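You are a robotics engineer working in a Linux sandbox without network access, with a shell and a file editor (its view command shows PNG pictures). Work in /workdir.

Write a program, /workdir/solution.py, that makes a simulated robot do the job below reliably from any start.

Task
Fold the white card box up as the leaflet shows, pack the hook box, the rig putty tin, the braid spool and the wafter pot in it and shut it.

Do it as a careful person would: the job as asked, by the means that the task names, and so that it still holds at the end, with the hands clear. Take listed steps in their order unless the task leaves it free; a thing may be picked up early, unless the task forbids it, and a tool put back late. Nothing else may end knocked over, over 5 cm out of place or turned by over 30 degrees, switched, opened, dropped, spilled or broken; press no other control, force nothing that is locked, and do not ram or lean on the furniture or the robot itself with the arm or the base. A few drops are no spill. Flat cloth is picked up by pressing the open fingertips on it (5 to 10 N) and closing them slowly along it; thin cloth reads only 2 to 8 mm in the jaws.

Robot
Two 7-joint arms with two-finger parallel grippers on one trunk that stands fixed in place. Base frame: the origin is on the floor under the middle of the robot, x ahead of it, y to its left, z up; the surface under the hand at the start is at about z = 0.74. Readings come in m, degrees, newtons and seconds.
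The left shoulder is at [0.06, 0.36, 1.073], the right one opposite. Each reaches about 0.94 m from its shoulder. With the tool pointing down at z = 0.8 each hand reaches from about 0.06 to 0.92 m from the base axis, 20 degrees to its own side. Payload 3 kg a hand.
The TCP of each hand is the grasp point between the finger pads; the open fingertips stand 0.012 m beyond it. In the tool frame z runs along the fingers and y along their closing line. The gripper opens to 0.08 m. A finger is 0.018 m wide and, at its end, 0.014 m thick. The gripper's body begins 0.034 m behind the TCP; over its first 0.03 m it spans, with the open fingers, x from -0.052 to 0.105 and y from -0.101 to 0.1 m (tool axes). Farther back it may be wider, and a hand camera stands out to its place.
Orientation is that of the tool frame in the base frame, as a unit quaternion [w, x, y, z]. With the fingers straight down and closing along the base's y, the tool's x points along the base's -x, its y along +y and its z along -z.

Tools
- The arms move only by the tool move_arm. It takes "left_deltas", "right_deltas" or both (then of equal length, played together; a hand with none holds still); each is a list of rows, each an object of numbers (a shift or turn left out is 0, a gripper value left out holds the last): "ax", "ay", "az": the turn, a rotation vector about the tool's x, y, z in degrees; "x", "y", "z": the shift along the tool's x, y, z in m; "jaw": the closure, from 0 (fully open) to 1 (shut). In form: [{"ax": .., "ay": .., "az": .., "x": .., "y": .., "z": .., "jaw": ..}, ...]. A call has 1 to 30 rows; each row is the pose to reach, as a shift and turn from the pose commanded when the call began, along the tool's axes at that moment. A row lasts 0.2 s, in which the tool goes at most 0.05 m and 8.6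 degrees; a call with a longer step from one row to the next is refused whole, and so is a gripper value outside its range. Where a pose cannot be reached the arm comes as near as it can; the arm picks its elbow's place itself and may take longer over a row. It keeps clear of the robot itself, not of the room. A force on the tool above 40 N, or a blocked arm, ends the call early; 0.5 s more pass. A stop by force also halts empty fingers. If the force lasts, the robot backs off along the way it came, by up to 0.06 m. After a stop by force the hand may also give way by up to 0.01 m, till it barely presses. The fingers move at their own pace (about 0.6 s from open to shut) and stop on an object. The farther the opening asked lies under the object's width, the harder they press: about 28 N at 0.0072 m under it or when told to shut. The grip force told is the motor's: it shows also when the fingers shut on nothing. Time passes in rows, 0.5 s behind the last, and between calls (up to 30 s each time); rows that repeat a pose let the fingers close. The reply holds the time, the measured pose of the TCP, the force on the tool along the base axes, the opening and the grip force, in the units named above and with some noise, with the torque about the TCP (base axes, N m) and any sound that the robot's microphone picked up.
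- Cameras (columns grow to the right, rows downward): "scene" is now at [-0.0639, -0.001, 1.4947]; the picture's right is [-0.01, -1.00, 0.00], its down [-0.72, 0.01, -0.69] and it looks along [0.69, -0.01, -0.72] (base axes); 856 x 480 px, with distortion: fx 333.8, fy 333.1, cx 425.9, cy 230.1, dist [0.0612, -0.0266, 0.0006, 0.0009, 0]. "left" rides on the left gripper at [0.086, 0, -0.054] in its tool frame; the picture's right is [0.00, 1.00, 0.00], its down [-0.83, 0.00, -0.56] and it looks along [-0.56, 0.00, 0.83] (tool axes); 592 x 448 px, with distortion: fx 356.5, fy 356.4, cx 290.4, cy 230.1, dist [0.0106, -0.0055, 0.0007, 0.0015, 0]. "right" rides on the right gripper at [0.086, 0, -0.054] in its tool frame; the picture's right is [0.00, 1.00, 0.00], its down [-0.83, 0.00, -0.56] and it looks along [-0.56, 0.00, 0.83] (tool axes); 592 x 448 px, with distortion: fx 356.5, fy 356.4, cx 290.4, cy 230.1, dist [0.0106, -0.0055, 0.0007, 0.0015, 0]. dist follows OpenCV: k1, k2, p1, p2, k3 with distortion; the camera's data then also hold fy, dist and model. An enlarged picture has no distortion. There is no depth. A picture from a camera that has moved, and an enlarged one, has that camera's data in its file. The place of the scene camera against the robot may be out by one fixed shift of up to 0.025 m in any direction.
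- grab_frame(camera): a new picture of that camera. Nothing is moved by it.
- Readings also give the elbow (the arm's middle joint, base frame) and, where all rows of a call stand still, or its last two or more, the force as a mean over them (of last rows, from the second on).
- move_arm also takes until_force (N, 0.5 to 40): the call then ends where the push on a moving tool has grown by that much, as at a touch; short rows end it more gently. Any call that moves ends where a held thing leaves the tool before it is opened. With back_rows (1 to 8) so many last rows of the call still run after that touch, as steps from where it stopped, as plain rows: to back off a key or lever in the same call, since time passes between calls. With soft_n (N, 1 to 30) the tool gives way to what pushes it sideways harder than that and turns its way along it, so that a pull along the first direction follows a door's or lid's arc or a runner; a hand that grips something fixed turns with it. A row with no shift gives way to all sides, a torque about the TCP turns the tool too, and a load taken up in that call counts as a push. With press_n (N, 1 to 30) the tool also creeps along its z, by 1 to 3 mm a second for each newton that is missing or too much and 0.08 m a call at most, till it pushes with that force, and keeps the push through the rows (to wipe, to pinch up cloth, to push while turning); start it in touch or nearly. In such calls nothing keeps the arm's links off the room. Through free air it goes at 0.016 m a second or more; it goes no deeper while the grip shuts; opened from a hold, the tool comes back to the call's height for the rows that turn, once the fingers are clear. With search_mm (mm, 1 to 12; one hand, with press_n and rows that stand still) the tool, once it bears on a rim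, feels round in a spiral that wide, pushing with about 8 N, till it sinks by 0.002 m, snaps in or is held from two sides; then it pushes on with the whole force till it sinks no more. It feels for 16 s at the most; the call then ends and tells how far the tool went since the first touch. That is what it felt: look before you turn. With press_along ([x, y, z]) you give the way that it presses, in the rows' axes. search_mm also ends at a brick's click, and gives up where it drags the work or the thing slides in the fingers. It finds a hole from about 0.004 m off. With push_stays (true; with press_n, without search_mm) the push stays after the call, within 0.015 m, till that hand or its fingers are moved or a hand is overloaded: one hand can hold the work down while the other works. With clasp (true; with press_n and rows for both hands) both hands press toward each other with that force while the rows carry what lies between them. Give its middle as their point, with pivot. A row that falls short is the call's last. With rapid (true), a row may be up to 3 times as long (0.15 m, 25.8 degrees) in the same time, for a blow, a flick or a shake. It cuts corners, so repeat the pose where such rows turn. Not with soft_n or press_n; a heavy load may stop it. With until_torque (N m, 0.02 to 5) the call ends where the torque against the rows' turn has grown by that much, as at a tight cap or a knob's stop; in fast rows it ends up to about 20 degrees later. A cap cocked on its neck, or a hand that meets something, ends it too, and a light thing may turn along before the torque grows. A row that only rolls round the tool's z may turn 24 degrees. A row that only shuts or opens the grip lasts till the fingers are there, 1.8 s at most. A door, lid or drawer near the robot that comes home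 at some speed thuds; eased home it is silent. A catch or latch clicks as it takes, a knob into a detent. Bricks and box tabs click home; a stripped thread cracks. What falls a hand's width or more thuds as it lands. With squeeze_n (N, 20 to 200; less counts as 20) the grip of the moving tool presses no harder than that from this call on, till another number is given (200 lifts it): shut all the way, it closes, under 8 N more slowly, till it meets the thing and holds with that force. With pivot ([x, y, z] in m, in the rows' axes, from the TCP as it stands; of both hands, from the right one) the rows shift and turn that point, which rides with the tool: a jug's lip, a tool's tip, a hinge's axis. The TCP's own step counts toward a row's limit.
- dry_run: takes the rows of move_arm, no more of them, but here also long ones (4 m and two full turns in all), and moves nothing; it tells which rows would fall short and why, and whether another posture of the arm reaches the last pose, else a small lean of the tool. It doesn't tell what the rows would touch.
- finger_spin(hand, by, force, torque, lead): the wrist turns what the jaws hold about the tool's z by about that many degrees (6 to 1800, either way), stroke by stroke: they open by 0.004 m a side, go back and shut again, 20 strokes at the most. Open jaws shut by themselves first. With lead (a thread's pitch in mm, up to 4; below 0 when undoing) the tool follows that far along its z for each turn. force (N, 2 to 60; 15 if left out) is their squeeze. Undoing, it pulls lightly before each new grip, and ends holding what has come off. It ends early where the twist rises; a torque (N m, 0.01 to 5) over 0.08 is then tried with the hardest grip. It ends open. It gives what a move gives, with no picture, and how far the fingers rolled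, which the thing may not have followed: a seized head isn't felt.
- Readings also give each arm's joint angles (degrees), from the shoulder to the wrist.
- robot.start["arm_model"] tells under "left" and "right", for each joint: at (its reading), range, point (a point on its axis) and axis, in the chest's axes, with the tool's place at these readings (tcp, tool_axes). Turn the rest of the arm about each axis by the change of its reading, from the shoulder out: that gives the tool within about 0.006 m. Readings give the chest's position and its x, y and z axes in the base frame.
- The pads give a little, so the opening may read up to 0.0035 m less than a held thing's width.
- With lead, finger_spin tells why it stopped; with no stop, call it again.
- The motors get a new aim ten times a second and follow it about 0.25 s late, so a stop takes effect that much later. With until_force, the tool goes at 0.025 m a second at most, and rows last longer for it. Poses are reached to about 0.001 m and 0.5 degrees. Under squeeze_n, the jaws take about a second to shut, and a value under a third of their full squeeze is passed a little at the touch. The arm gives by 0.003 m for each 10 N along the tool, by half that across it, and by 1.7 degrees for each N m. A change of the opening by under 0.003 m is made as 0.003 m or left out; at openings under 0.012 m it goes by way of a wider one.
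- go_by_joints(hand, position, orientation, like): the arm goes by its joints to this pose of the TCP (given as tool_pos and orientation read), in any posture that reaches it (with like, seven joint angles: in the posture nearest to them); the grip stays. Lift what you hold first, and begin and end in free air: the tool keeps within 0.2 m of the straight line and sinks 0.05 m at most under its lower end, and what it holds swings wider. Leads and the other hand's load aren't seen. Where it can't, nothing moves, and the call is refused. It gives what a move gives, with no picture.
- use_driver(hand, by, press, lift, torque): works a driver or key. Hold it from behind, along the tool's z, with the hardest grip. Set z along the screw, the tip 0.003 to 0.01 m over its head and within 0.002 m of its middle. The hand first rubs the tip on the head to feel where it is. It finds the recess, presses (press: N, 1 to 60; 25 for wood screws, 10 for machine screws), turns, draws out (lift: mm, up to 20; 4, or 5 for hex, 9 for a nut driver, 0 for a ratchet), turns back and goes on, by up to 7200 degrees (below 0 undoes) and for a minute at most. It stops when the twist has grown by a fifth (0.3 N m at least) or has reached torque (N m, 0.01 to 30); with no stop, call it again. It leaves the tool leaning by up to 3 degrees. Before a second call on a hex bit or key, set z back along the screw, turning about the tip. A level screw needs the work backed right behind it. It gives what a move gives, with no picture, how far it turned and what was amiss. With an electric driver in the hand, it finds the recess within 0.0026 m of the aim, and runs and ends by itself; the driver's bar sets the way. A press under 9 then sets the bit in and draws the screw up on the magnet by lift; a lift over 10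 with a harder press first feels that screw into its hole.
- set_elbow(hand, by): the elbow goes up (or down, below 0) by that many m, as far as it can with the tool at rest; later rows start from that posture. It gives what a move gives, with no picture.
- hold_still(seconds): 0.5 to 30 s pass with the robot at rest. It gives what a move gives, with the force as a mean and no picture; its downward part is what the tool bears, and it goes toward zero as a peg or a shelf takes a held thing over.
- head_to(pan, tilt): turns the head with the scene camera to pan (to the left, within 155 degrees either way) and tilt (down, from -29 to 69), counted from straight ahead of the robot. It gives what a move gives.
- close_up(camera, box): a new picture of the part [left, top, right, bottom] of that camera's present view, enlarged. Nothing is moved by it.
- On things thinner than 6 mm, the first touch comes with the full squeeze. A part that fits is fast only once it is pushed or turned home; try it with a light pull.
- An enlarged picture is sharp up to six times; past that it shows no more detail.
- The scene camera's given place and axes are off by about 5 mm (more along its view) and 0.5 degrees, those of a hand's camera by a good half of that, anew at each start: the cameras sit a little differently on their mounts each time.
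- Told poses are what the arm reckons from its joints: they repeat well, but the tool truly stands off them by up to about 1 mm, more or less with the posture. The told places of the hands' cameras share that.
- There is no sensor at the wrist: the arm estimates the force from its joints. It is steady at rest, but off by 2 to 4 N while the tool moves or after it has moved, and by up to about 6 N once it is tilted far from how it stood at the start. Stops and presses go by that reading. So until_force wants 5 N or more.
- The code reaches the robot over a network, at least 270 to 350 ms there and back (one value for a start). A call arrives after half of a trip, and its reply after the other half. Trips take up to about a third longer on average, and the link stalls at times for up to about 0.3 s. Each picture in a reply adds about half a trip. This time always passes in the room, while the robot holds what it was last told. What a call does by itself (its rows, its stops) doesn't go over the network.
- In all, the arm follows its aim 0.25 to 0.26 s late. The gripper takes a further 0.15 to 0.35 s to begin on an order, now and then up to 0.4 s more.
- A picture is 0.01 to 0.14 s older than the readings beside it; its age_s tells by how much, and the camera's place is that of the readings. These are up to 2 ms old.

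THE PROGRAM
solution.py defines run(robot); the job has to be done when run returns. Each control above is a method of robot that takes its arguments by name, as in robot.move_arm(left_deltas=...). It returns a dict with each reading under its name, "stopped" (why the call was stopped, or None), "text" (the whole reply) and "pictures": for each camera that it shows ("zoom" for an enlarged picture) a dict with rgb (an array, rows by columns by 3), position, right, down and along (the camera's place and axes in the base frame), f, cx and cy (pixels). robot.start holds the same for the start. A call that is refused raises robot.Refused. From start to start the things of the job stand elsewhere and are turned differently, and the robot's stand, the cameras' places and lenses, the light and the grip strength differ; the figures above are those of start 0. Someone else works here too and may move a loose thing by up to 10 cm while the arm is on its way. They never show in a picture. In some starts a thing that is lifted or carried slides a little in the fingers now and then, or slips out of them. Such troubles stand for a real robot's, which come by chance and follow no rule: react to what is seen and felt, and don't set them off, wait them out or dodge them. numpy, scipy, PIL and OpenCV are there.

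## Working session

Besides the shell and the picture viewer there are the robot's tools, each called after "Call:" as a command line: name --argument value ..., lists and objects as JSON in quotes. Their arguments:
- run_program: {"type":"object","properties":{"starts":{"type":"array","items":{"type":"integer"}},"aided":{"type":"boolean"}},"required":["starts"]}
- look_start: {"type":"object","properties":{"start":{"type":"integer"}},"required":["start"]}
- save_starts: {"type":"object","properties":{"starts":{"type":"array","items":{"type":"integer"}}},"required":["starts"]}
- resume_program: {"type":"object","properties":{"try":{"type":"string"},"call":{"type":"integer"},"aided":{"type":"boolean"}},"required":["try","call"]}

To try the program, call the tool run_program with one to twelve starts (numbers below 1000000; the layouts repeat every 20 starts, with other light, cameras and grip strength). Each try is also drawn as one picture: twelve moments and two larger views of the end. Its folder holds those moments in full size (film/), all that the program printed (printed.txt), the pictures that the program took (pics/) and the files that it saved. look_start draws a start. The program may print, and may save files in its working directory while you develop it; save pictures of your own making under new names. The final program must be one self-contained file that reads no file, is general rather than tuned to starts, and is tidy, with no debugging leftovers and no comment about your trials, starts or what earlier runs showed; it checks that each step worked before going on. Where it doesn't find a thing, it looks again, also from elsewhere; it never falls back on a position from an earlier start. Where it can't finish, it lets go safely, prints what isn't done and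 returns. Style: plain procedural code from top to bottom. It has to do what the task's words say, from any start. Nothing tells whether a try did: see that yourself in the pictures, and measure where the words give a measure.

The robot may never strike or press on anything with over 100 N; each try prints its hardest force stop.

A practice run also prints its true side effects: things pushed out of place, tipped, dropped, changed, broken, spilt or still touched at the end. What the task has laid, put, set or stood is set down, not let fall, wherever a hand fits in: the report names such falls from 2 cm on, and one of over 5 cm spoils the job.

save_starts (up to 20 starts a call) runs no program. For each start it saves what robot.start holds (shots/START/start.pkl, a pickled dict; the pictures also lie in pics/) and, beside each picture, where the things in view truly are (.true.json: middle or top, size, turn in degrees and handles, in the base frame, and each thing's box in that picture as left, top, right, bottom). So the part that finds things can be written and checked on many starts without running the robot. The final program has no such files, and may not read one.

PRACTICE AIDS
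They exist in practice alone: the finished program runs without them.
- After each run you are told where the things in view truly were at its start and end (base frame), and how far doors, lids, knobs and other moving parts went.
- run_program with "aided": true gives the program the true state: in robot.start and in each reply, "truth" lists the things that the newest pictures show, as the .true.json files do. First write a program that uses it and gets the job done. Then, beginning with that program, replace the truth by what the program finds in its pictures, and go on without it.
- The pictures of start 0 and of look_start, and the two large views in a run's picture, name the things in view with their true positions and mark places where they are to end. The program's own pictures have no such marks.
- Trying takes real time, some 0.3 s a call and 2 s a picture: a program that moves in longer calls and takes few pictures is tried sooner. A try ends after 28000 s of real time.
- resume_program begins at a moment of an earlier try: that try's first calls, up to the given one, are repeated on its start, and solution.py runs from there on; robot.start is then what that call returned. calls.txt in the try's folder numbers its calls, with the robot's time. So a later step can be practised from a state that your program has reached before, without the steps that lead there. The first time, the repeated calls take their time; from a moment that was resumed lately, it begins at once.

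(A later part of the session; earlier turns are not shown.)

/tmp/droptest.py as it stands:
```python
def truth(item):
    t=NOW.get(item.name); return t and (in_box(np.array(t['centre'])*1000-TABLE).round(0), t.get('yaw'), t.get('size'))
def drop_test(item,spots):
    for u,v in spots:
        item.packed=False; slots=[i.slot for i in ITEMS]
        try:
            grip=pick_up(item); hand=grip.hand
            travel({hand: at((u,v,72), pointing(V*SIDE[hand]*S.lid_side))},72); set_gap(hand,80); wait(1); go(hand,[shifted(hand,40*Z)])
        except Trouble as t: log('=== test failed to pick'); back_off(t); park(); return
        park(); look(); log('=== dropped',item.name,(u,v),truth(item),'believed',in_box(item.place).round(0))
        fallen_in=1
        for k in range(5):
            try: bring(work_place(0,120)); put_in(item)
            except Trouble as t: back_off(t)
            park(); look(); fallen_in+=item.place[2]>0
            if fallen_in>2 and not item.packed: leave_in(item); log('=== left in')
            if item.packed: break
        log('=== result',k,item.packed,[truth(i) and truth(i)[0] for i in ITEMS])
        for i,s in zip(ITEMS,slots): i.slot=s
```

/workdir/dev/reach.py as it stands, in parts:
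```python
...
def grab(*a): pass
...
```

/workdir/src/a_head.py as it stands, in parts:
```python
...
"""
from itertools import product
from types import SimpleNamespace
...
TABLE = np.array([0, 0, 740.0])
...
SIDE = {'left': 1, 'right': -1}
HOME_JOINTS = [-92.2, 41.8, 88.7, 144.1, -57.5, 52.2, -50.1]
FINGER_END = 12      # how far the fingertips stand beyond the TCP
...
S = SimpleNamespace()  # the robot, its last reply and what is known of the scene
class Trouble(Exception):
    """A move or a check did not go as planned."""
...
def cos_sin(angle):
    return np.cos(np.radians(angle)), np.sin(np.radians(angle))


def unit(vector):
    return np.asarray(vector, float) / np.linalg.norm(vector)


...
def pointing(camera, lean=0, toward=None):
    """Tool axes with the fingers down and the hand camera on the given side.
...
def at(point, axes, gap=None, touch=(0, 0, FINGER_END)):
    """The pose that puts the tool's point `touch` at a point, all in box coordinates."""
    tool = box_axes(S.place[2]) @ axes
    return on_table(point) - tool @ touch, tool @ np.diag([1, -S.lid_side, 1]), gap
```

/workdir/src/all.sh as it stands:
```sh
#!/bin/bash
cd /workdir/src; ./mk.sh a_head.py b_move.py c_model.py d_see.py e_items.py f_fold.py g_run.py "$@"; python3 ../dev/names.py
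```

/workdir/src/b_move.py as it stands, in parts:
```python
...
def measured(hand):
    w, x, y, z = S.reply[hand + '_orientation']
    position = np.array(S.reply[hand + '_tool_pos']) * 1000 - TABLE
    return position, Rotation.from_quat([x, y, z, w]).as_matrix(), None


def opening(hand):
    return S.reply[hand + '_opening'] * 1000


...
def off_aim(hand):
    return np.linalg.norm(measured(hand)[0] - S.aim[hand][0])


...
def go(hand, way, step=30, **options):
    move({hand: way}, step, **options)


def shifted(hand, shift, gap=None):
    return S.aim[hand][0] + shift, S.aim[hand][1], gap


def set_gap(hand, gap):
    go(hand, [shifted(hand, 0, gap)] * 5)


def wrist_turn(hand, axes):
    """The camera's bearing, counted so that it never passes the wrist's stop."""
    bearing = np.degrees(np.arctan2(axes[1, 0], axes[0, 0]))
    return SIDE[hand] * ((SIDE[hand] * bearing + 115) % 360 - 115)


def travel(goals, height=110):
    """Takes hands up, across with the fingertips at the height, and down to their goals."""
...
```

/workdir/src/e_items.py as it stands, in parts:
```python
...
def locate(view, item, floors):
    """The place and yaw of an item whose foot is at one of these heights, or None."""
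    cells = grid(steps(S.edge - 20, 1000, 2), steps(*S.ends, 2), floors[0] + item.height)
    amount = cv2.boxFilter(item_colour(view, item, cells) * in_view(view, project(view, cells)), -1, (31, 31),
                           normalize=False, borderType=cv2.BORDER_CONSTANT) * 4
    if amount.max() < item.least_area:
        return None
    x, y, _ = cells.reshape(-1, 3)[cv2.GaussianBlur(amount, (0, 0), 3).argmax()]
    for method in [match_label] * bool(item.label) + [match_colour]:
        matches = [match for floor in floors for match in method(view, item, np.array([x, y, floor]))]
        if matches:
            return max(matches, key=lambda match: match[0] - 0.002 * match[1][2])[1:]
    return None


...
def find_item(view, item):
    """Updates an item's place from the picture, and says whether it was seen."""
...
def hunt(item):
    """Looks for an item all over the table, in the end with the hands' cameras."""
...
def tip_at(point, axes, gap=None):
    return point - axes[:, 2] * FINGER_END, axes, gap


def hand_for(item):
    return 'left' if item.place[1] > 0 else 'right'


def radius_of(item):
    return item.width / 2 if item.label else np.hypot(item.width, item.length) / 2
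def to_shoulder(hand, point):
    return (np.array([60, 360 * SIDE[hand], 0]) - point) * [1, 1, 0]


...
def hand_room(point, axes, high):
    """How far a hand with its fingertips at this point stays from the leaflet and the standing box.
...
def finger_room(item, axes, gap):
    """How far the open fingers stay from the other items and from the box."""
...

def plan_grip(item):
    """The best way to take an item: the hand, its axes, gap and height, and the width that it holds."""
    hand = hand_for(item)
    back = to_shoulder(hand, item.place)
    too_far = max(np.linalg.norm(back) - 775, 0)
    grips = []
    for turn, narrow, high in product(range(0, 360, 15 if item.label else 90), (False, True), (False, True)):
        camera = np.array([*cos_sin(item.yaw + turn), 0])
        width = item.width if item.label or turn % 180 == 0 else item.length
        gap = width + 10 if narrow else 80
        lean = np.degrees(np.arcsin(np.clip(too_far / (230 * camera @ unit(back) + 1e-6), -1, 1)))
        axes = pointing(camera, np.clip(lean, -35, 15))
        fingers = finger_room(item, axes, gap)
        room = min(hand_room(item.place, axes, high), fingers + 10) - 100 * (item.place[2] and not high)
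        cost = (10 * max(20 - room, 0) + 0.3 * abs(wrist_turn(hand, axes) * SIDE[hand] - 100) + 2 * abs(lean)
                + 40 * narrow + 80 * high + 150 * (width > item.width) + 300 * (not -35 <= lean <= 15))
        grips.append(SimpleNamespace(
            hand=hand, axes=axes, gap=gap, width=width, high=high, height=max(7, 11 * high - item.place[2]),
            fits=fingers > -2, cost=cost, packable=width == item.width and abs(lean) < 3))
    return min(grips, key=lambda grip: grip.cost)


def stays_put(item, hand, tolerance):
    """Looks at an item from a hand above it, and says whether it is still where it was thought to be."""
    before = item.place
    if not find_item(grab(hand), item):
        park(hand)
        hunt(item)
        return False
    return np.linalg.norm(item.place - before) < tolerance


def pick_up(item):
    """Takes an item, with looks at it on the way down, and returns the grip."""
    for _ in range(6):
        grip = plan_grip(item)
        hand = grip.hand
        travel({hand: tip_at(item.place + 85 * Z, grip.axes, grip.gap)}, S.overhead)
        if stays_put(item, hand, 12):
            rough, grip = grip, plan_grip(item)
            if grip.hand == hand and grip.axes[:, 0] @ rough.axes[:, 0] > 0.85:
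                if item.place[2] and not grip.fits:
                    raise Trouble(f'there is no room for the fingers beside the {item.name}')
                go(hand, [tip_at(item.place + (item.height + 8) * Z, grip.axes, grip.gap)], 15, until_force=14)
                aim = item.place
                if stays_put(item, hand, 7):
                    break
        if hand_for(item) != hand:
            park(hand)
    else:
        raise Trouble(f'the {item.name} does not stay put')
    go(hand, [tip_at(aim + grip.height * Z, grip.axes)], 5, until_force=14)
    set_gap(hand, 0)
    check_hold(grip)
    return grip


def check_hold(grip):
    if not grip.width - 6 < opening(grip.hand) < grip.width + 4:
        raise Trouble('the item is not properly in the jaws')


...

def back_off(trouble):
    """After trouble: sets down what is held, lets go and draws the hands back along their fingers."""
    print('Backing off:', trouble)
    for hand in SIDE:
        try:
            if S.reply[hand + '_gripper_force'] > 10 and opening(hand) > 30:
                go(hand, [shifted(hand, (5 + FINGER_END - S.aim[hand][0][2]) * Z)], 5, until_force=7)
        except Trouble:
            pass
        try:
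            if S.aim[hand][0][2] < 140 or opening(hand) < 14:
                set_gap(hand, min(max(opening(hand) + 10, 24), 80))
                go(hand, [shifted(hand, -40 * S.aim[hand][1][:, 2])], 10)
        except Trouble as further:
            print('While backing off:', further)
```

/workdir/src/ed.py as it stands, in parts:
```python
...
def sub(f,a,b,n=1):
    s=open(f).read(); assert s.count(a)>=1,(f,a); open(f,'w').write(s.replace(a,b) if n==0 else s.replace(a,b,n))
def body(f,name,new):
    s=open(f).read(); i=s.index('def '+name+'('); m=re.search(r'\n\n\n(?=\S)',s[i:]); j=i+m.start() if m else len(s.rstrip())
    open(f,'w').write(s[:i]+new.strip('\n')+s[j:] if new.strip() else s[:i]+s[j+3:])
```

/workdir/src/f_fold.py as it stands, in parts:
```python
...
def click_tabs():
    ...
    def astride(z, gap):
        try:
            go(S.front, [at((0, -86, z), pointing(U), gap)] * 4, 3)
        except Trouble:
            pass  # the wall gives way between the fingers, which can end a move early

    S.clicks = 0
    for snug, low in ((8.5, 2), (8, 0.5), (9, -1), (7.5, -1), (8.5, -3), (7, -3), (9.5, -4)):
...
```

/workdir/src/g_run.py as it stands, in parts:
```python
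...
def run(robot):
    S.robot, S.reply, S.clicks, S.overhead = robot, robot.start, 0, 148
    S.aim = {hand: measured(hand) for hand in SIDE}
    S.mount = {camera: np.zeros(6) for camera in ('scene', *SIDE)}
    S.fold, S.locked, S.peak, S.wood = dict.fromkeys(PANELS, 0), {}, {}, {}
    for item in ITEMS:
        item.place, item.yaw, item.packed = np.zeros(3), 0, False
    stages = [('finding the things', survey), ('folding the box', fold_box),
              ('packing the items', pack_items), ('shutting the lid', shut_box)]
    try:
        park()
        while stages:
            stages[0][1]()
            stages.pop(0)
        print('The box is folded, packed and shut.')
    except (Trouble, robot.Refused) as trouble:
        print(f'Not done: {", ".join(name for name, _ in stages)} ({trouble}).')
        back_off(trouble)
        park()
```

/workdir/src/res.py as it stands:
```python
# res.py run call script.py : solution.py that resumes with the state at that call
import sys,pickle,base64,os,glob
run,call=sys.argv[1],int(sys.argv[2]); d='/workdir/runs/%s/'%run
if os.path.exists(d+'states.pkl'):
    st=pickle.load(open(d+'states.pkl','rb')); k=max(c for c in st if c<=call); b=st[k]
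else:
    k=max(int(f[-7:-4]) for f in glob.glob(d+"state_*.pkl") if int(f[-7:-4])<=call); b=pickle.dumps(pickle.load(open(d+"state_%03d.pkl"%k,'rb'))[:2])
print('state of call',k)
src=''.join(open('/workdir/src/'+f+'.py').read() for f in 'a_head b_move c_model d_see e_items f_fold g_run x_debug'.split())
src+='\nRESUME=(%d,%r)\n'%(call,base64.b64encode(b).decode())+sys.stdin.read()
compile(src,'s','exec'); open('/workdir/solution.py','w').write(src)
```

```bash
cd /workdir; grep "===\|TROUBLE\|item stays\|TEXT" runs/089_start113/log.txt | cut -c1-190 | sed 's/array//g' | head -70
```

```text
[361] item stays_put left wafter pot (([579.2, 293. ,   0. ]), 0) err (([ 0.2, -1. ]), 'dz 0', '')
[363] item stays_put left wafter pot (([580.2, 293. ,   0. ]), 0) err (([ 1.2, -1. ]), 'dz 0', '')
[373] === dropped wafter pot (-35, -38) (([-37., -43.,  34.]), 142.0, [0.052, 0.052, 0.026]) believed [-52. -44.   3.]
[376] item stays_put left wafter pot None err ([0.53, 0.042, 0.774], 'dz 18', '')
[376] item stays_put left wafter pot (([530.3,  41. ,  21. ]), 0) err (([ 0.3, -1. ]), 'dz 0', '')
[379] item stays_put left wafter pot (([530.3,  41. ,  21. ]), 0) err (([ 0.3, -1. ]), 'dz 0', '')
[379] item stays_put left wafter pot (([530.3,  41. ,  21. ]), 0) err (([ 0.3, -1. ]), 'dz 0', '')
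[381] item stays_put left wafter pot (([530.3,  41. ,  21. ]), 0) err (([ 0.3, -1. ]), 'dz 0', '')
[381] item stays_put left wafter pot (([530.3,  41. ,  21. ]), 0) err (([ 0.3, -1. ]), 'dz 0', '')
[394] === result 0 True [([36., 42., 12.]), ([ 36., -39.,  12.]), ([-36., -40.,  12.]), ([-37.,  37.,  16.])]
[397] item stays_put right wafter pot (([530.3, -37. ,   3. ]), 0) err (([0.3, 1. ]), 'dz 0', '')
[397] item stays_put right wafter pot (([530.3, -37. ,   3. ]), 0) err (([0.3, 1. ]), 'dz 0', '')
[399] item stays_put right wafter pot (([532.4, -36. ,   3. ]), 0) err (([2.4, 2. ]), 'dz 0', '')
[399] item stays_put right wafter pot (([532.4, -36. ,   3. ]), 0) err (([2.4, 2. ]), 'dz 0', '')
[402] TEXT stopped in row 4 (right hand): the held thing left the tool; the commanded pose is now the measured one
[402] === test failed to pick
[402] TROUBLE stopped in row 4 (right hand): the held thing left the tool; the commanded pose 
```

```bash
cd /workdir; awk -F'[][]' '$2>=395' runs/089_start113/log.txt | cut -c1-170 | sed 's/array//g' | head -20; grep -B8 -A1 "held thing" runs/084_start113/log.txt | cut -c1-150 | sed 's/array//g' | head -12; grep -h -B3 "TEXT.*held thing" runs/075_start1{01,02,15}/log.txt runs/07[0-4]*/log.txt 2>/dev/null | grep -v MOVED | cut -c1-130
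```

```text
[397] item stays_put right wafter pot (([530.3, -37. ,   3. ]), 0) err (([0.3, 1. ]), 'dz 0', '')
[397] item stays_put right wafter pot (([530.3, -37. ,   3. ]), 0) err (([0.3, 1. ]), 'dz 0', '')
[398]   pick_up<drop_test L [-37.  36.  37.] F[-2. -0. -0.] o62  
[399] item stays_put right wafter pot (([532.4, -36. ,   3. ]), 0) err (([2.4, 2. ]), 'dz 0', '')
[399] item stays_put right wafter pot (([532.4, -36. ,   3. ]), 0) err (([2.4, 2. ]), 'dz 0', '')
[400]   pick_up<drop_test L [-38.  36.  11.] F[-0. -2. -1.] o62  
[401]   set_gap<pick_up L [-38.  36.  11.] F[ 0. -2. -1.] o52  
[402] TEXT stopped in row 4 (right hand): the held thing left the tool; the commanded pose is now the measured one
[402] === test failed to pick
[402] TROUBLE stopped in row 4 (right hand): the held thing left the tool; the commanded pose 
[403]   set_gap<back_off L [-37.  34.  73.] F[ 0. -1. -1.] o31  
[404]   back_off<back_off L [-37.  34. 113.] F[ 2.  0. -1.] o31  
[407] END cpu 4
[260]   raise_back F [  0. -82.  60.] F[-2.  3. 10.] o40 L [ -0. 266. 196.] F[-0. -0.  1.] o40  
[261]   raise_back F [  1. -83.  96.] F[-2.  2. -1.] o40  
[265] LOOK t=702 [492.9  -1.  -89.9] err [ 0.9 -1.   0.1] sup 0.95 back=30 lid=1 flap=61 be+=86 w+=93 be-=86 w-=96
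[268] item stays_put right hook box (([ 466.5, -529. ]), 64) err (([1.5, 1. ]), 'dz 0', 'yaw 0')
[269]   pick_up<put_in L [ 27. 528.  26.] F[-0. -1. -1.] o80  back=30
[270] item stays_put right hook box (([ 466.5, -527. ]), 64) err (([1.5, 3. ]), 'dz 0', 'yaw 0')
[271]   pick_up<put_in L [ 27. 528.   7.] F[ 1. -0. -1.] o80  
[272]   set_gap<pick_up L [ 27. 528.   7.] F[ 1. -0. -0.] o49  
[273] TEXT stopped in row 6 (right hand): the held thing left the tool; the commanded pose is now the measured one
[273] TROUBLE stopped in row 6 (right hand): the held thing left the tool; the commanded pose 
[274]   set_gap<back_off L [ 22. 528. 135.] F[ 1. -1. -1.] o24  
--
[53] item stays_put right rig putty tin (array([ 487.1, -193. ]), 150) err (array([-1.9,  1. ]), 'dz 0', 'yaw 1')
[54]   pick_up<clear_way L [230. 197.   7.] F[1. 0. 2.] o80  
[55]   set_gap<pick_up L [230. 197.   7.] F[0. 0. 2.] o39  
[56] TEXT stopped in row 7 (right hand): the held thing left the tool; the commanded pose is now the measured one
--
[21] item stays_put right rig putty tin (array([ 534.1, -411.3]), 134) err (array([-2.9,  0.7]), 'dz 0', 'yaw -1')
[22]   pick_up<clear_way L [-51. 446.   7.] F[-1.  0.  1.] o80  
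[23]   set_gap<pick_up L [-51. 446.   7.] F[-1.  0.  2.] o39  
[24] TEXT stopped in row 4 (right hand): the held thing left the tool; the commanded pose is now the measured one
--
[339]   set_gap<pick_up F [-158. -292.    8.] F[ 0. -1.  1.] o52  
[341] confirm left 109 0.77 put_in
[341] item put_in left braid spool (array([579.1,  39.4]), 0) err (array([0.1, 2.4]), 'dz 0', '')
[342] TEXT stopped in row 5 (left hand): the held thing left the tool; the commanded pose is now the measured one
--
[219] TEXT stopped in row 3 (right hand): the force on the tool passed its limit at 51 N (the readings are from after the
[219]   astride<roll_over F [ -1. -84.  27.] F[-3. -2.  2.] o15 L [ -0. 199.   3.] F[-1.  1.  0.] o80  top=78 inne=89
[220]   astride<roll_over F [ -0. -85.  13.] F[ 2.  3. 29.] o18 L [  0. 199.   3.] F[-1. -0. -0.] o80  
[221] TEXT stopped in row 7 (right hand): the held thing left the tool; the commanded pose is now the measured one
--
[360]   pick_up<put_in L [-329.  277.    7.] F[ 0.  0. -1.] o80  
[361]   set_gap<pick_up L [-329.  277.    7.] F[ 0.  0. -1.] o52  
[363] TEXT heard: thud
[363] TEXT stopped in row 3 (left hand): the held thing left the tool; the commanded pose is now the measured one
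--
[179] (-88, 27, 16) F [  0. -85.  28.] F[1. 1. 0.] o18 18.0 grip 4.9 [88.8, 88.8, 74.3] tab -68.60 2.40
[180] (-88, 27, 0) F [ -0. -88.  28.] F[1. 1. 3.] o16 16.3 grip 22.9 [89.4, 83.6, 81.4] tab -70.39 2.27
[181] (-88, 27, 16) F [ -0. -88.  28.] F[1. 1. 3.] o16 16.2 grip 23.3 [89.4, 83.1, 82.0] tab -70.49 2.30
[182] TEXT stopped in row 4 (left hand): the held thing left the tool; the commanded pose is now the measured one
--
[296]   pick_up<put_in L [-118.  477.    7.] F[-1. -0. -1.] o80  
[297]   set_gap<pick_up L [-118.  477.    7.] F[-1.  0. -1.] o49  
[299] TEXT heard: thud
[299] TEXT stopped in row 7 (right hand): the held thing left the tool; the commanded pose is now the measured one
--
[350]   pick_up<put_in L [ -3. 455.   7.] F[ 0. -0.  0.] o80  
[351]   set_gap<pick_up L [ -2. 455.   7.] F[0. 0. 0.] o39  
[352] TEXT heard: thud
[352] TEXT stopped in row 6 (right hand): the held thing left the tool; the commanded pose is now the measured one
```

```bash
cd /workdir/src; grep "LOOK\|item set_down" ../runs/084_start114/log.txt | tail -9 | cut -c1-60; c=$(grep LOOK ../runs/084_start114/log.txt | tail -3 | head -1 | sed 's/^\[\([0-9]*\).*/\1/'); echo $c; (cat /tmp/droptest.py; echo "def main(): look(); drop_test(ITEMS[3],[(-35,-6),(0,-38),(-30,-74),(-85,30),(-3,0),(-35,85)])") | python3 res.py 084_start114 $c
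```

```text
[310] item set_down right hook box (array([504.1, -42.5]), 9
[314] LOOK t=796 [542.3  -1.6 -89.8] err [-0.7  0.4  0.2] su
[329] item set_down right rig putty tin (array([504.1,  38.4
[333] LOOK t=838 [542.5  -1.7 -89.9] err [-0.5  0.3  0.1] su
[347] item set_down left braid spool (array([577.1,  37.4]),
[351] LOOK t=872 [542.5  -1.6 -89.9] err [-0.5  0.4  0.1] su
[365] item set_down left wafter pot (array([578.1, -39.5]), 
[369] LOOK t=906 [542.4  -1.7 -89.9] err [-0.6  0.3  0.1] su
[394] LOOK t=973 [543.7   6.7 -89.8] err [-0.3  0.7  0.2] su
351
state of call 351
```

Call:
resume_program --try "084_start114" --call 351 --aided true

```text
start 114: the program crashed; ended at 927 s after 26 calls; force stops 0; side effects: none; picture: runs/090_start114/film.png
truly, at the start (base frame, m): white card box middle [0.675, 0.026, 0.741], turned -166.0 degrees; hook box middle [0.733, -0.436, 0.749], turned -46.0 degrees; white card box inside top [0.675, 0.024, 0.743], turned -166.0 degrees; rig putty tin middle [0.613, -0.476, 0.749], turned 104.0 degrees; braid spool middle [0.757, 0.359, 0.749], turned 12.0 degrees; wafter pot middle [0.572, 0.282, 0.753], turned 105.0 degrees; white card box right lid wing middle [0.621, -0.229, 0.741], turned to 0.0 degrees (shut 90.0, open 0.0); white card box inner wall middle [0.633, 0.198, 0.741], turned to -0.0 degrees (shut 90.0, open 0.0); white card box wall top middle [0.64, 0.17, 0.741], turned to -0.0 degrees (shut 90.0, open 0.0); white card box lid flap middle [0.756, -0.304, 0.741], turned to 0.0 degrees (shut 90.0, open 0.0); white card box lid middle [0.73, -0.199, 0.741], turned to 0.0 degrees (shut 90.0, open 0.0); white card box front wall middle [0.647, 0.141, 0.741], turned to -0.0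 degrees (shut 90.0, open 0.0); white card box right back ear middle [0.584, -0.118, 0.741], turned to 0.0 degrees (shut 90.0, open 0.0); white card box right front ear middle [0.528, 0.111, 0.741], turned to -0.0 degrees (shut 90.0, open 0.0); white card box back wall middle [0.703, -0.089, 0.741], turned to -0.0 degrees (shut 90.0, open 0.0); white card box left front ear middle [0.766, 0.169, 0.741], turned to -0.0 degrees (shut 90.0, open 0.0)
truly, at the end (base frame, m): white card box middle [0.543, -0.002, 0.741], turned -180.0 degrees; hook box middle [0.496, -0.041, 0.752], turned -3.0 degrees; white card box inside top [0.543, -0.004, 0.743], turned -180.0 degrees; rig putty tin middle [0.506, 0.037, 0.752], turned -180.0 degrees; braid spool middle [0.578, 0.036, 0.752], turned -3.0 degrees; wafter pot middle [0.575, -0.054, 0.756], turned -93.0 degrees; white card box lid flap middle [0.544, -0.285, 0.881], turned to 62.8 degrees (shut 90.0, open 0.0); white card box left lid wing middle [0.634, -0.205, 0.833], turned to 93.9 degrees (shut 90.0, open 0.0); white card box lid middle [0.544, -0.214, 0.814], turned to 1.7 degrees (shut 90.0, open 0.0); white card box right lid wing middle [0.453, -0.206, 0.833], turned to 94.7 degrees (shut 90.0, open 0.0); white card box left back ear middle [0.611, -0.093, 0.768], turned to 85.8 degrees (shut 90.0, open 0.0); white card box back wall middle [0.543, -0.117, 0.755], turned to 30.1 degrees (shut 90.0, open 0.0); white card box right back ear middle [0.475, -0.093, 0.769], turned to 85.8 degrees (shut 90.0, open 0.0); white card box left side middle [0.64, -0.002, 0.768], turned to 89.7 degrees (shut 90.0, open 0.0); white card box right side middle [0.446, -0.003, 0.768], turned to 88.8 degrees (shut 90.0,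 open 0.0); white card box wall top middle [0.543, 0.086, 0.795], turned to 81.6 degrees (shut 90.0, open 0.0)
truly, parts that move: white card box right lid wing turns from 90 (shut) to 0 (open) degrees: 0 at the start, 0 to 160.1 on the way, 94.7 at the end; white card box inner wall turns from 90 (shut) to 0 (open) degrees: -0 at the start, -0 to 117.6 on the way, 97.5 at the end; white card box wall top turns from 90 (shut) to 0 (open) degrees: -0 at the start, -0 to 81.8 on the way, 81.6 at the end; white card box lid flap turns from 90 (shut) to 0 (open) degrees: 0 at the start, 0 to 108.5 on the way, 62.8 at the end; white card box lid turns from 90 (shut) to 0 (open) degrees: 0 at the start, -0.1 to 14.3 on the way, 1.7 at the end; white card box front wall turns from 90 (shut) to 0 (open) degrees: -0 at the start, -0.1 to 91.2 on the way, 89.5 at the end; white card box right back ear turns from 90 (shut) to 0 (open) degrees: 0 at the start, -43.5 to 146.5 on the way, 85.8 at the end; white card box right front ear turns from 90 (shut) to 0 (open) degrees: -0 at the start, -43.5 to 146.1 on the way, 89.6 at the end
Backing off: stopped in row 6 (right hand): the force on the tool changed by as much as was asked; the commanded pose now lies on the row's line, as far along as the tool got
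Traceback (most recent call last):
  File "solution.py", line 1428, in run
    S.robot=Spy(robot); S.reply=robot.start; S.scene=grab('scene'); main()
                                                                    ~~~~^^
  File "solution.py", line 1457, in main
    def main(): look(); drop_test(ITEMS[3],[(-35,-6),(0,-38),(-30,-74),(-85,30),(-3,0),(-35,85)])
                        ~~~~~~~~~^^^^^^^^^^^^^^^^^^^^^^^^^^^^^^^^^^^^^^^^^^^^^^^^^^^^^^^^^^^^^^^^
  File "solution.py", line 1452, in drop_test
    park(); look(); fallen_in+=item.place[2]>0
    ~~~~^^
  File "solution.py", line 204, in park
    travel(homes, S.overhead)
    ~~~~~~^^^^^^^^^^^^^^^^^^^
  File "solution.py", line 195, in travel
    move({hand: up[hand] + across[hand] for hand in goals}, 40)
    ~~~~^^^^^^^^^^^^^^^^^^^^^^^^^^^^^^^^^^^^^^^^^^^^^^^^^^^^^^^
  File "solution.py", line 1399, in move
    try: _move0(ways,step,**k)
         ~~~~~~^^^^^^^^^^^^^^^
  File "solution.py", line 164, in move
    raise Trouble(f'the {hand} hand fell short of its aim')
<run_path>.Trouble: the right hand fell short of its aim
```

```bash
cd /workdir; grep "===\|TROUBLE\|item stays\|item hunt\|TEXT" runs/090_start114/log.txt | cut -c1-190 | sed 's/array//g' | uniq | head -70
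```

```text
[356] item stays_put left wafter pot (([573.1, 321.2,   0. ]), 0) err (([-1.9,  2.2]), 'dz 0', '')
[358] item stays_put left wafter pot (([573.1, 321.2,   0. ]), 0) err (([-1.9,  2.2]), 'dz 0', '')
[368] === dropped wafter pot (-35, -6) (([-32.,  52.,  16.]), -93.0, [0.052, 0.052, 0.026]) believed [-32.  51.   3.]
[371] item stays_put right wafter pot (([576.1, -54.5,   3. ]), 0) err (([ 1.1, -0.5]), 'dz 0', '')
[373] item stays_put right wafter pot (([578.1, -53.5,   3. ]), 0) err (([3.1, 0.5]), 'dz 0', '')
[374] TEXT stopped in row 6 (right hand): the force on the tool changed by as much as was asked; the commanded pose now l
[374] TROUBLE stopped in row 6 (right hand): the force on the tool changed by as much as was a
[377] TEXT right hand out of reach, approached as far as the arm can: row 14 (row 14: joint 2, 7 at its end (1 is at the 
```

```bash
cd /workdir; awk -F'[][]' '$2>=369' runs/090_start114/log.txt | cut -c1-230 | sed 's/array//g' | head -24; tail -12 runs/090_start114/calls.txt | cut -c1-80
```

```text
[371] item stays_put right wafter pot (([576.1, -54.5,   3. ]), 0) err (([ 1.1, -0.5]), 'dz 0', '')
[371] item stays_put right wafter pot (([576.1, -54.5,   3. ]), 0) err (([ 1.1, -0.5]), 'dz 0', '')
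[372]   pick_up<put_in L [-33.  53.  38.] F[ 1. -1.  1.] o62  
[373] item stays_put right wafter pot (([578.1, -53.5,   3. ]), 0) err (([3.1, 0.5]), 'dz 0', '')
[373] item stays_put right wafter pot (([578.1, -53.5,   3. ]), 0) err (([3.1, 0.5]), 'dz 0', '')
[374] TEXT stopped in row 6 (right hand): the force on the tool changed by as much as was asked; the commanded pose now l
[374]   pick_up<put_in L [-34.  52.  20.] F[ 0. -1.  1.] o62  
[374] TROUBLE stopped in row 6 (right hand): the force on the tool changed by as much as was a
[375] MOVED hook box [-9.  1.  0.] in move_arm ['set_gap', 'back_off', 'back_off']
[375]   set_gap<back_off L [-34.  52.  21.] F[ 0. -1.  0.] o72  
[376]   back_off<back_off L [-34.  53.  60.] F[ 2. -0. -2.] o72  
[377] TEXT right hand out of reach, approached as far as the arm can: row 14 (row 14: joint 2, 7 at its end (1 is at the 
[377] END cpu 2
366 901.3 s go_by_joints
367 902.3 s go_by_joints
368 902.6 s close_up
369 908.6 s move_arm
370 913.0 s move_arm
371 913.3 s grab_frame
372 916.5 s move_arm
373 916.8 s grab_frame
374 919.3 s move_arm
375 921.7 s move_arm
376 923.3 s move_arm
377 927.0 s move_arm
```

View /workdir/runs/090_start114/film.png

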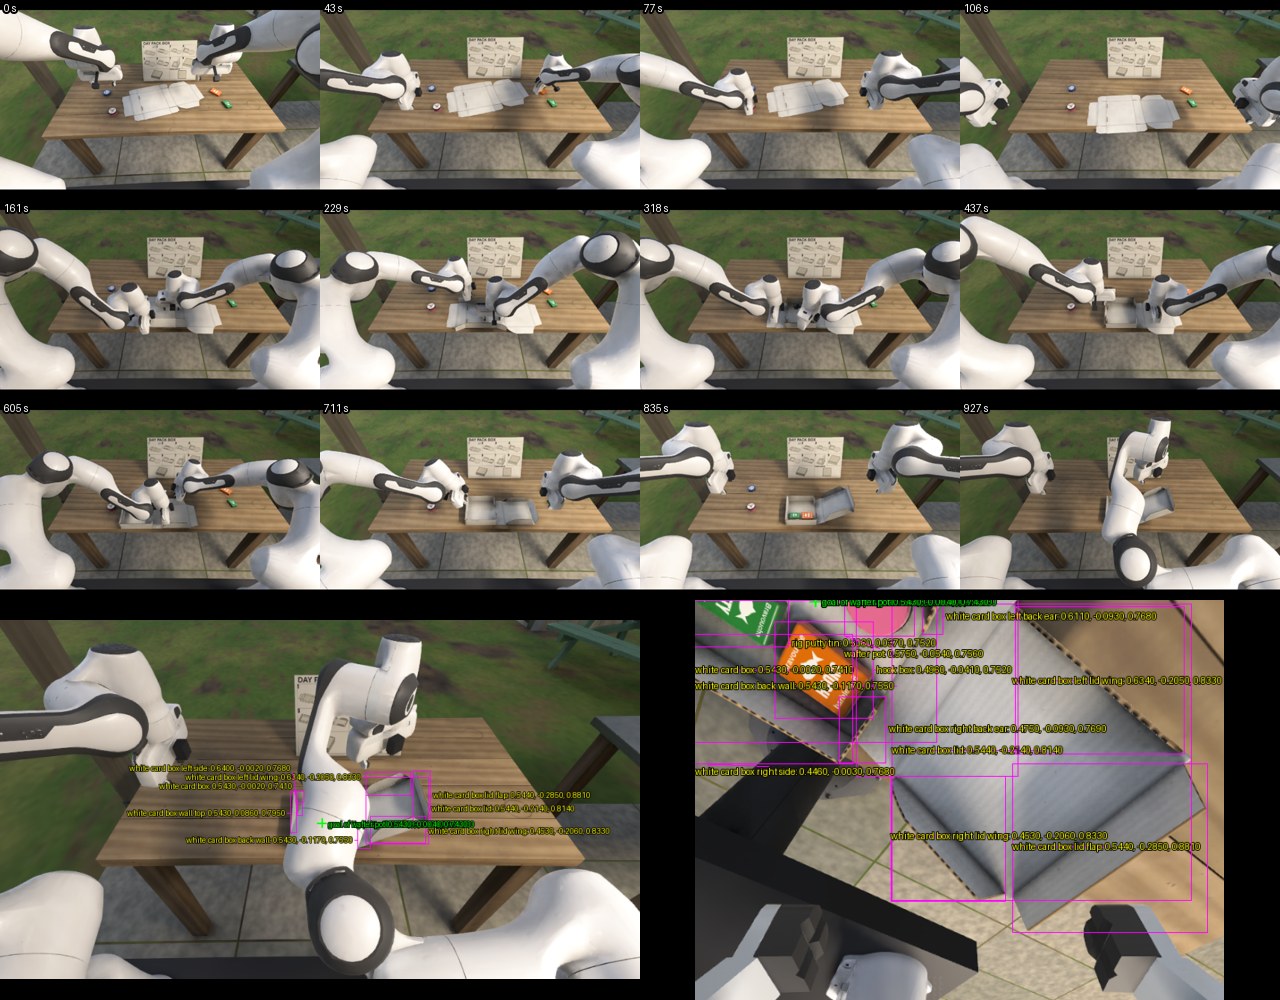

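```bash
cd /workdir/src; python3 - <<'E'
from ed import *
body('b_move.py','park','''def go_by_joints(hand, position, axes):
    x, y, z, w = Rotation.from_matrix(axes).as_quat().tolist()
    S.reply = S.robot.go_by_joints(hand=hand, position=((position + TABLE) / 1000).tolist(),
                                   orientation=[w, x, y, z], like=HOME_JOINTS)
    S.aim[hand] = position, axes, None
    if S.reply['stopped']:
        S.aim = {hand: measured(hand) for hand in SIDE}
        raise Trouble(S.reply['stopped'])


def park(*hands):
    """Takes hands out of the scene camera's view of the box, into the home posture."""
    homes = {hand: (np.array([500, 360 * SIDE[hand], S.overhead + FINGER_END]), pointing(V * SIDE[hand]), 80)
             for hand in hands or SIDE}
    try:
        travel(homes, S.overhead)
    except Trouble:
        # an arm that cannot go straight home is taken there by its joints, high above everything
        for hand, (position, axes, _) in homes.items():
            with suppress(Trouble):
                go(hand, [shifted(hand, (340 - S.aim[hand][0][2]) * Z)])
            go_by_joints(hand, np.append(position[:2], 340), axes)
        travel(homes, S.overhead)
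    for hand, (position, axes, _) in homes.items():
        if np.abs(np.subtract(S.reply[hand + '_joint angles'], HOME_JOINTS)).max() > 6 or off_aim(hand) > 2:
            go_by_joints(hand, position, axes)
''')
sub('a_head.py',"from itertools import product","from contextlib import suppress\nfrom itertools import product")
sub('f_fold.py','''        try:
            go(S.front, [at((0, -86, z), pointing(U), gap)] * 4, 3)
        except Trouble:
            pass  # the wall gives way between the fingers, which can end a move early
''','''        with suppress(Trouble):  # the wall gives way between the fingers, which can end a move early
            go(S.front, [at((0, -86, z), pointing(U), gap)] * 4, 3)
''')
sub('e_items.py','''def hand_for(item):
    return 'left' if item.place[1] > 0 else 'right'


''','')
body('e_items.py','plan_grip','''def rate_grip(item, hand, turn, narrow, high):
    """A way to take an item, with its cost: the hand, its axes, gap and height, and the width that it holds."""
    camera, back = np.array([*cos_sin(item.yaw + turn), 0]), to_shoulder(hand, item.place)
    width = item.width if item.label or turn % 180 == 0 else item.length
    gap = width + 10 if narrow else 80
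    too_far = max(np.linalg.norm(back) - 775, 0)
    lean = np.degrees(np.arcsin(np.clip(too_far / (230 * camera @ unit(back) + 1e-6), -1, 1)))
    axes = pointing(camera, np.clip(lean, -35, 15))
    fingers, wrist = finger_room(item, axes, gap), wrist_turn(hand, axes) * SIDE[hand]
    room = min(hand_room(item.place, axes, high), fingers + 10)
    cost = (10 * max(20 - room, 0) + 0.3 * abs(wrist - 100) + 5 * max(-40 - wrist, 0) + 2 * abs(lean)
            + 40 * narrow + 80 * high + 150 * (width > item.width) + 300 * (not -35 <= lean <= 15))
    return SimpleNamespace(hand=hand, axes=axes, gap=gap, width=width, high=high, cost=cost, fits=fingers > 2,
                           height=max(7, 11 * high - item.place[2]), packable=width == item.width and abs(lean) < 3)


def alike(grip, other):
    return other is not None and grip.hand == other.hand and grip.axes[:, 0] @ other.axes[:, 0] > 0.85


def plan_grip(item, earlier):
    """The best way to take an item; one like the earlier plan is preferred."""
    ways = product([hand for hand in SIDE if item.place[1] * SIDE[hand] > -90],
                   range(0, 360, 15 if item.label else 90), (False, True), {item.place[2] > 0, True})
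    return min((rate_grip(item, *way) for way in ways), key=lambda grip: grip.cost - 30 * alike(grip, earlier))
''')
body('e_items.py','stays_put','''def stays_put(item, hand, tolerance):
    """Looks at an item from a hand above it, and says whether it is still where it was thought to be."""
    before, view = item.place, grab(hand)
    if not find_item(view, item):
        park(hand)
        hunt(item)
        return False
    return np.linalg.norm(item.place - before) < tolerance
''')
sub('e_items.py',"""    before, view = item.place, grab(hand)
    if not find_item(view, item):""","""    before = item.place
    if not find_item(grab(hand), item):""")
body('e_items.py','pick_up','''def pick_up(item):
    """Takes an item, with looks at it on the way down, and returns the grip."""
    grip = plan_grip(item, None)
    for _ in range(6):
        rough, hand = grip, grip.hand
        travel({hand: tip_at(item.place + 85 * Z, grip.axes, grip.gap)}, S.overhead)
        steady = stays_put(item, hand, 12)
        grip, aim = plan_grip(item, rough), item.place
        if steady and alike(grip, rough):
            if aim[2] and not grip.fits:
                raise Trouble(f'there is no room for the fingers beside the {item.name}')
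            go(hand, [tip_at(aim + (item.height + 8) * Z, grip.axes, grip.gap)], 15, until_force=14)
            if stays_put(item, hand, 7):
                break
            grip = plan_grip(item, grip)
        if grip.hand != hand:
            park(hand)
    else:
        raise Trouble(f'the {item.name} does not stay put')
    go(hand, [tip_at(aim + grip.height * Z, grip.axes)], 5, until_force=14)
    set_gap(hand, 0)
    check_hold(grip)
    return grip
''')
body('e_items.py','back_off','''def back_off(trouble):
    """After trouble: sets down what is held, lets go and draws the hands back along their fingers."""
    print('Backing off:', trouble)
    for hand in SIDE:
        if S.reply[hand + '_gripper_force'] > 10 and opening(hand) > 30:
            with suppress(Trouble):
                go(hand, [shifted(hand, (5 + FINGER_END - S.aim[hand][0][2]) * Z)], 5, until_force=7)
        if S.aim[hand][0][2] < 140 or opening(hand) < 14:
            with suppress(Trouble):
                set_gap(hand, min(max(opening(hand) + 10, 24), 80))
            with suppress(Trouble):
                go(hand, [shifted(hand, -40 * S.aim[hand][1][:, 2])], 10)
''')
sub('g_run.py','''        print(f'Not done: {", ".join(name for name, _ in stages)} ({trouble}).')
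        back_off(trouble)
        park()
''','''        with suppress(Trouble, robot.Refused):
            back_off(trouble)
            park()
        print(f'Not done: {", ".join(name for name, _ in stages)}.')
''')
E
./all.sh x_debug.py; (cat /tmp/droptest.py; echo "def main(): park(); look(); put_in(ITEMS[3]); park(); look(); log('=== ',ITEMS[3].packed)") | python3 res.py 090_start114 376
```

```text
undefined main run
unused ['__doc__']
state of call 376
```

Call:
resume_program --try "090_start114" --call 376 --aided true

```text
start 114: the program crashed; ended at 951 s after 13 calls; force stops 0; side effects: none; picture: runs/091_start114/film.png
truly, at the start (base frame, m): white card box middle [0.675, 0.026, 0.741], turned -166.0 degrees; hook box middle [0.733, -0.436, 0.749], turned -46.0 degrees; white card box inside top [0.675, 0.024, 0.743], turned -166.0 degrees; rig putty tin middle [0.613, -0.476, 0.749], turned 104.0 degrees; braid spool middle [0.757, 0.359, 0.749], turned 12.0 degrees; wafter pot middle [0.572, 0.282, 0.753], turned 105.0 degrees; white card box right lid wing middle [0.621, -0.229, 0.741], turned to 0.0 degrees (shut 90.0, open 0.0); white card box inner wall middle [0.633, 0.198, 0.741], turned to -0.0 degrees (shut 90.0, open 0.0); white card box wall top middle [0.64, 0.17, 0.741], turned to -0.0 degrees (shut 90.0, open 0.0); white card box lid flap middle [0.756, -0.304, 0.741], turned to 0.0 degrees (shut 90.0, open 0.0); white card box lid middle [0.73, -0.199, 0.741], turned to 0.0 degrees (shut 90.0, open 0.0); white card box front wall middle [0.647, 0.141, 0.741], turned to -0.0 degrees (shut 90.0, open 0.0); white card box right back ear middle [0.584, -0.118, 0.741], turned to 0.0 degrees (shut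 90.0, open 0.0); white card box right front ear middle [0.528, 0.111, 0.741], turned to -0.0 degrees (shut 90.0, open 0.0); white card box back wall middle [0.703, -0.089, 0.741], turned to -0.0 degrees (shut 90.0, open 0.0); white card box left front ear middle [0.766, 0.169, 0.741], turned to -0.0 degrees (shut 90.0, open 0.0)
truly, at the end (base frame, m): white card box middle [0.543, -0.002, 0.741], turned -180.0 degrees; hook box middle [0.496, -0.041, 0.752], turned -3.0 degrees; white card box inside top [0.543, -0.004, 0.743], turned -180.0 degrees; rig putty tin middle [0.506, 0.037, 0.752], turned -180.0 degrees; braid spool middle [0.578, 0.036, 0.752], turned -3.0 degrees; wafter pot middle [0.575, -0.054, 0.756], turned -93.0 degrees; white card box left back ear middle [0.611, -0.093, 0.768], turned to 85.8 degrees (shut 90.0, open 0.0); white card box left side middle [0.64, -0.002, 0.768], turned to 89.7 degrees (shut 90.0, open 0.0); white card box back wall middle [0.543, -0.117, 0.755], turned to 30.1 degrees (shut 90.0, open 0.0); white card box right back ear middle [0.475, -0.093, 0.769], turned to 85.8 degrees (shut 90.0, open 0.0); white card box wall top middle [0.543, 0.086, 0.795], turned to 81.6 degrees (shut 90.0, open 0.0); white card box inner wall middle [0.543, 0.082, 0.769], turned to 97.5 degrees (shut 90.0, open 0.0); white card box right side middle [0.446, -0.003, 0.768], turned to 88.8 degrees (shut 90.0, open 0.0); white card box lid flap middle [0.544, -0.285, 0.881], turned to 62.8 degrees (shut 90.0, open 0.0); white card box front wall middle [0.543, 0.089, 0.768], turned to 89.5 degrees (shut 90.0, open 0.0); white card box left lid wing middle [0.634, -0.205, 0.833], turned to 93.9 degrees (shut 90.0, open 0.0)
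truly, parts that move: white card box right lid wing turns from 90 (shut) to 0 (open) degrees: 0 at the start, 0 to 94.7 on the way, 94.7 at the end; white card box inner wall turns from 90 (shut) to 0 (open) degrees: -0 at the start, -0 to 97.5 on the way, 97.5 at the end; white card box wall top turns from 90 (shut) to 0 (open) degrees: -0 at the start, -0 to 81.6 on the way, 81.6 at the end; white card box lid flap turns from 90 (shut) to 0 (open) degrees: 0 at the start, 0 to 62.8 on the way, 62.8 at the end; white card box lid turns from 90 (shut) to 0 (open) degrees: 0 at the start, 0 to 1.8 on the way, 1.7 at the end; white card box front wall turns from 90 (shut) to 0 (open) degrees: -0 at the start, -0 to 89.5 on the way, 89.5 at the end; white card box right back ear turns from 90 (shut) to 0 (open) degrees: 0 at the start, 0 to 85.9 on the way, 85.8 at the end; white card box right front ear turns from 90 (shut) to 0 (open) degrees: -0 at the start, -0 to 89.6 on the way, 89.6 at the end
Traceback (most recent call last):
  File "solution.py", line 1442, in run
    S.robot=Spy(robot); S.reply=robot.start; S.scene=grab('scene'); main()
                                                                    ~~~~^^
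  File "solution.py", line 1471, in main
    def main(): park(); look(); put_in(ITEMS[3]); park(); look(); log('=== ',ITEMS[3].packed)
                                ~~~~~~^^^^^^^^^^
  File "solution.py", line 875, in put_in
    grip = pick_up(item)
  File "solution.py", line 784, in pick_up
    raise Trouble(f'there is no room for the fingers beside the {item.name}')
<run_path>.Trouble: there is no room for the fingers beside the wafter pot
```

```bash
cd /workdir; cut -c1-170 runs/091_start114/log.txt | sed 's/array//g' | uniq | head -40
```

```text
[378] TEXT right hand out of reach, approached as far as the arm can: row 14 (row 14: joint 2, 7 at its end (1 is at the 
[386] LOOK t=940 [542.5  -1.8 -89.9] err [-0.5  0.2  0.1] sup 0.94 back=31 flap=63 be+=86 w+=93 be-=86 w-=96
[389] item stays_put left wafter pot (([574.1, -52.5,   3. ]), 0) err (([-0.9,  1.5]), 'dz 0', '')
[389] item stays_put left wafter pot (([572.1, -48.5,   9. ]), 0) err (([-2.9,  5.5]), 'dz -6', '')
[389] END cpu 1
```

```bash
cd /workdir/src; sed -i 's/match\[0\] - 0.002 \* match/match[0] - 0.005 * match/' e_items.py; (cat /tmp/droptest.py; echo "def main(): look(); drop_test(ITEMS[3],[(0,-38),(-30,-74),(-85,30),(-35,85),(-3,0)]); shut_box()") | python3 res.py 084_start114 351
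```

```text
state of call 351
```

Call:
resume_program --try "084_start114" --call 351 --aided true

```text
start 114: the program crashed; ended at 8644 s after 3784 calls; force stops 0; side effects: none; picture: runs/092_start114/film.png
truly, at the start (base frame, m): white card box middle [0.675, 0.026, 0.741], turned -166.0 degrees; hook box middle [0.733, -0.436, 0.749], turned -46.0 degrees; white card box inside top [0.675, 0.024, 0.743], turned -166.0 degrees; rig putty tin middle [0.613, -0.476, 0.749], turned 104.0 degrees; braid spool middle [0.757, 0.359, 0.749], turned 12.0 degrees; wafter pot middle [0.572, 0.282, 0.753], turned 105.0 degrees; white card box right lid wing middle [0.621, -0.229, 0.741], turned to 0.0 degrees (shut 90.0, open 0.0); white card box inner wall middle [0.633, 0.198, 0.741], turned to -0.0 degrees (shut 90.0, open 0.0); white card box wall top middle [0.64, 0.17, 0.741], turned to -0.0 degrees (shut 90.0, open 0.0); white card box lid flap middle [0.756, -0.304, 0.741], turned to 0.0 degrees (shut 90.0, open 0.0); white card box lid middle [0.73, -0.199, 0.741], turned to 0.0 degrees (shut 90.0, open 0.0); white card box front wall middle [0.647, 0.141, 0.741], turned to -0.0 degrees (shut 90.0, open 0.0); white card box right back ear middle [0.584, -0.118, 0.741], turned to 0.0 degrees (shut 90.0, open 0.0); white card box right front ear middle [0.528, 0.111, 0.741], turned to -0.0 degrees (shut 90.0, open 0.0); white card box back wall middle [0.703, -0.089, 0.741], turned to -0.0 degrees (shut 90.0, open 0.0); white card box left front ear middle [0.766, 0.169, 0.741], turned to -0.0 degrees (shut 90.0, open 0.0)
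truly, at the end (base frame, m): white card box middle [0.543, -0.002, 0.741], turned -180.0 degrees; hook box middle [0.506, -0.042, 0.752], turned 0.0 degrees; white card box inside top [0.543, -0.004, 0.743], turned -180.0 degrees; rig putty tin middle [0.506, 0.037, 0.752], turned -180.0 degrees; braid spool middle [0.577, 0.036, 0.752], turned -3.0 degrees; wafter pot middle [0.572, 0.066, 0.785], turned 9.0 degrees; white card box lid flap middle [0.544, -0.284, 0.882], turned to 62.8 degrees (shut 90.0, open 0.0); white card box right lid wing middle [0.454, -0.206, 0.834], turned to 94.7 degrees (shut 90.0, open 0.0); white card box lid middle [0.544, -0.213, 0.814], turned to 1.7 degrees (shut 90.0, open 0.0); white card box left lid wing middle [0.634, -0.205, 0.834], turned to 93.9 degrees (shut 90.0, open 0.0); white card box wall top middle [0.542, 0.086, 0.795], turned to 81.6 degrees (shut 90.0, open 0.0); white card box back wall middle [0.543, -0.117, 0.755], turned to 30.3 degrees (shut 90.0, open 0.0); white card box right back ear middle [0.476, -0.093, 0.769], turned to 85.9 degrees (shut 90.0, open 0.0); white card box front wall middle [0.542, 0.09, 0.768], turned to 89.5 degrees (shut 90.0, open 0.0); white card box right front ear middle [0.475, 0.086, 0.769], turned to 89.6 degrees (shut 90.0, open 0.0); white card box inner wall middle [0.543, 0.082, 0.769], turned to 97.5 degrees (shut 90.0, open 0.0)
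truly, parts that move: white card box right lid wing turns from 90 (shut) to 0 (open) degrees: 0 at the start, 0 to 94.7 on the way, 94.7 at the end; white card box inner wall turns from 90 (shut) to 0 (open) degrees: -0 at the start, -0 to 97.5 on the way, 97.5 at the end; white card box wall top turns from 90 (shut) to 0 (open) degrees: -0 at the start, -0 to 81.6 on the way, 81.6 at the end; white card box lid flap turns from 90 (shut) to 0 (open) degrees: 0 at the start, 0 to 62.8 on the way, 62.8 at the end; white card box lid turns from 90 (shut) to 0 (open) degrees: 0 at the start, 0 to 1.8 on the way, 1.7 at the end; white card box front wall turns from 90 (shut) to 0 (open) degrees: -0 at the start, -0 to 89.5 on the way, 89.5 at the end; white card box right back ear turns from 90 (shut) to 0 (open) degrees: 0 at the start, 0 to 85.9 on the way, 85.9 at the end; white card box right front ear turns from 90 (shut) to 0 (open) degrees: -0 at the start, -0 to 89.6 on the way, 89.6 at the end
t
Backing off: the wafter pot does not stay put
Backing off: the bench could not be cleared
Backing off: the wafter pot does not stay put
Backing off: the wafter pot does not stay put
Backing off: the wafter pot does not stay put
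Backing off: the wafter pot does not stay put
Backing off: the wafter pot does not stay put
Backing off: the wafter pot does not stay put
Backing off: the wafter pot does not stay put
Backing off: the wafter pot does not stay put
Backing off: the bench could not be cleared
Backing off: the wafter pot does not stay put
Backing off: the wafter pot does not stay put
Backing off: the wafter pot does not stay put
Backing off: the wafter pot does not stay put
Backing off: the wafter pot does not stay put
Backing off: the wafter pot does not stay put
Backing off: the wafter pot does not stay put
Backing off: the wafter pot does not stay put
Backing off: the bench could not be cleared
Backing off: the wafter pot does not stay put
Backing off: the wafter pot does not stay put
Backing off: the wafter pot does not stay put
Backing off: the wafter pot does not stay put
Backing off: the wafter pot does not stay put
Backing off: the wafter pot does not stay put
Backing off: the wafter pot does not stay put
Backing off: the wafter pot does not stay put
Backing off: the bench could not be cleared
Traceback (most recent call last):
  File "solution.py", line 1442, in run
    S.robot=Spy(robot); S.reply=robot.start; S.scene=grab('scene'); main()
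                                                                    ~~~~^^
  File "solution.py", line 1471, in main
    def main(): look(); drop_test(ITEMS[3],[(0,-38),(-30,-74),(-85,30),(-35,85),(-3,0)]); shut_box()
                                                                                          ~~~~~~~~^^
  File "solution.py", line 1331, in shut_box
    carry_out('shut the lid', work_place(0, 120), shut_lid, {'back': 85, 'lid': 86},
    ~~~~~~~~~^^^^^^^^^^^^^^^^^^^^^^^^^^^^^^^^^^^^^^^^^^^^^^^^^^^^^^^^^^^^^^^^^^^^^^^
  File "solution.py", line 1291, in carry_out
    raise Trouble(f'could not {what}')
<run_path>.Trouble: could not shut the lid
```

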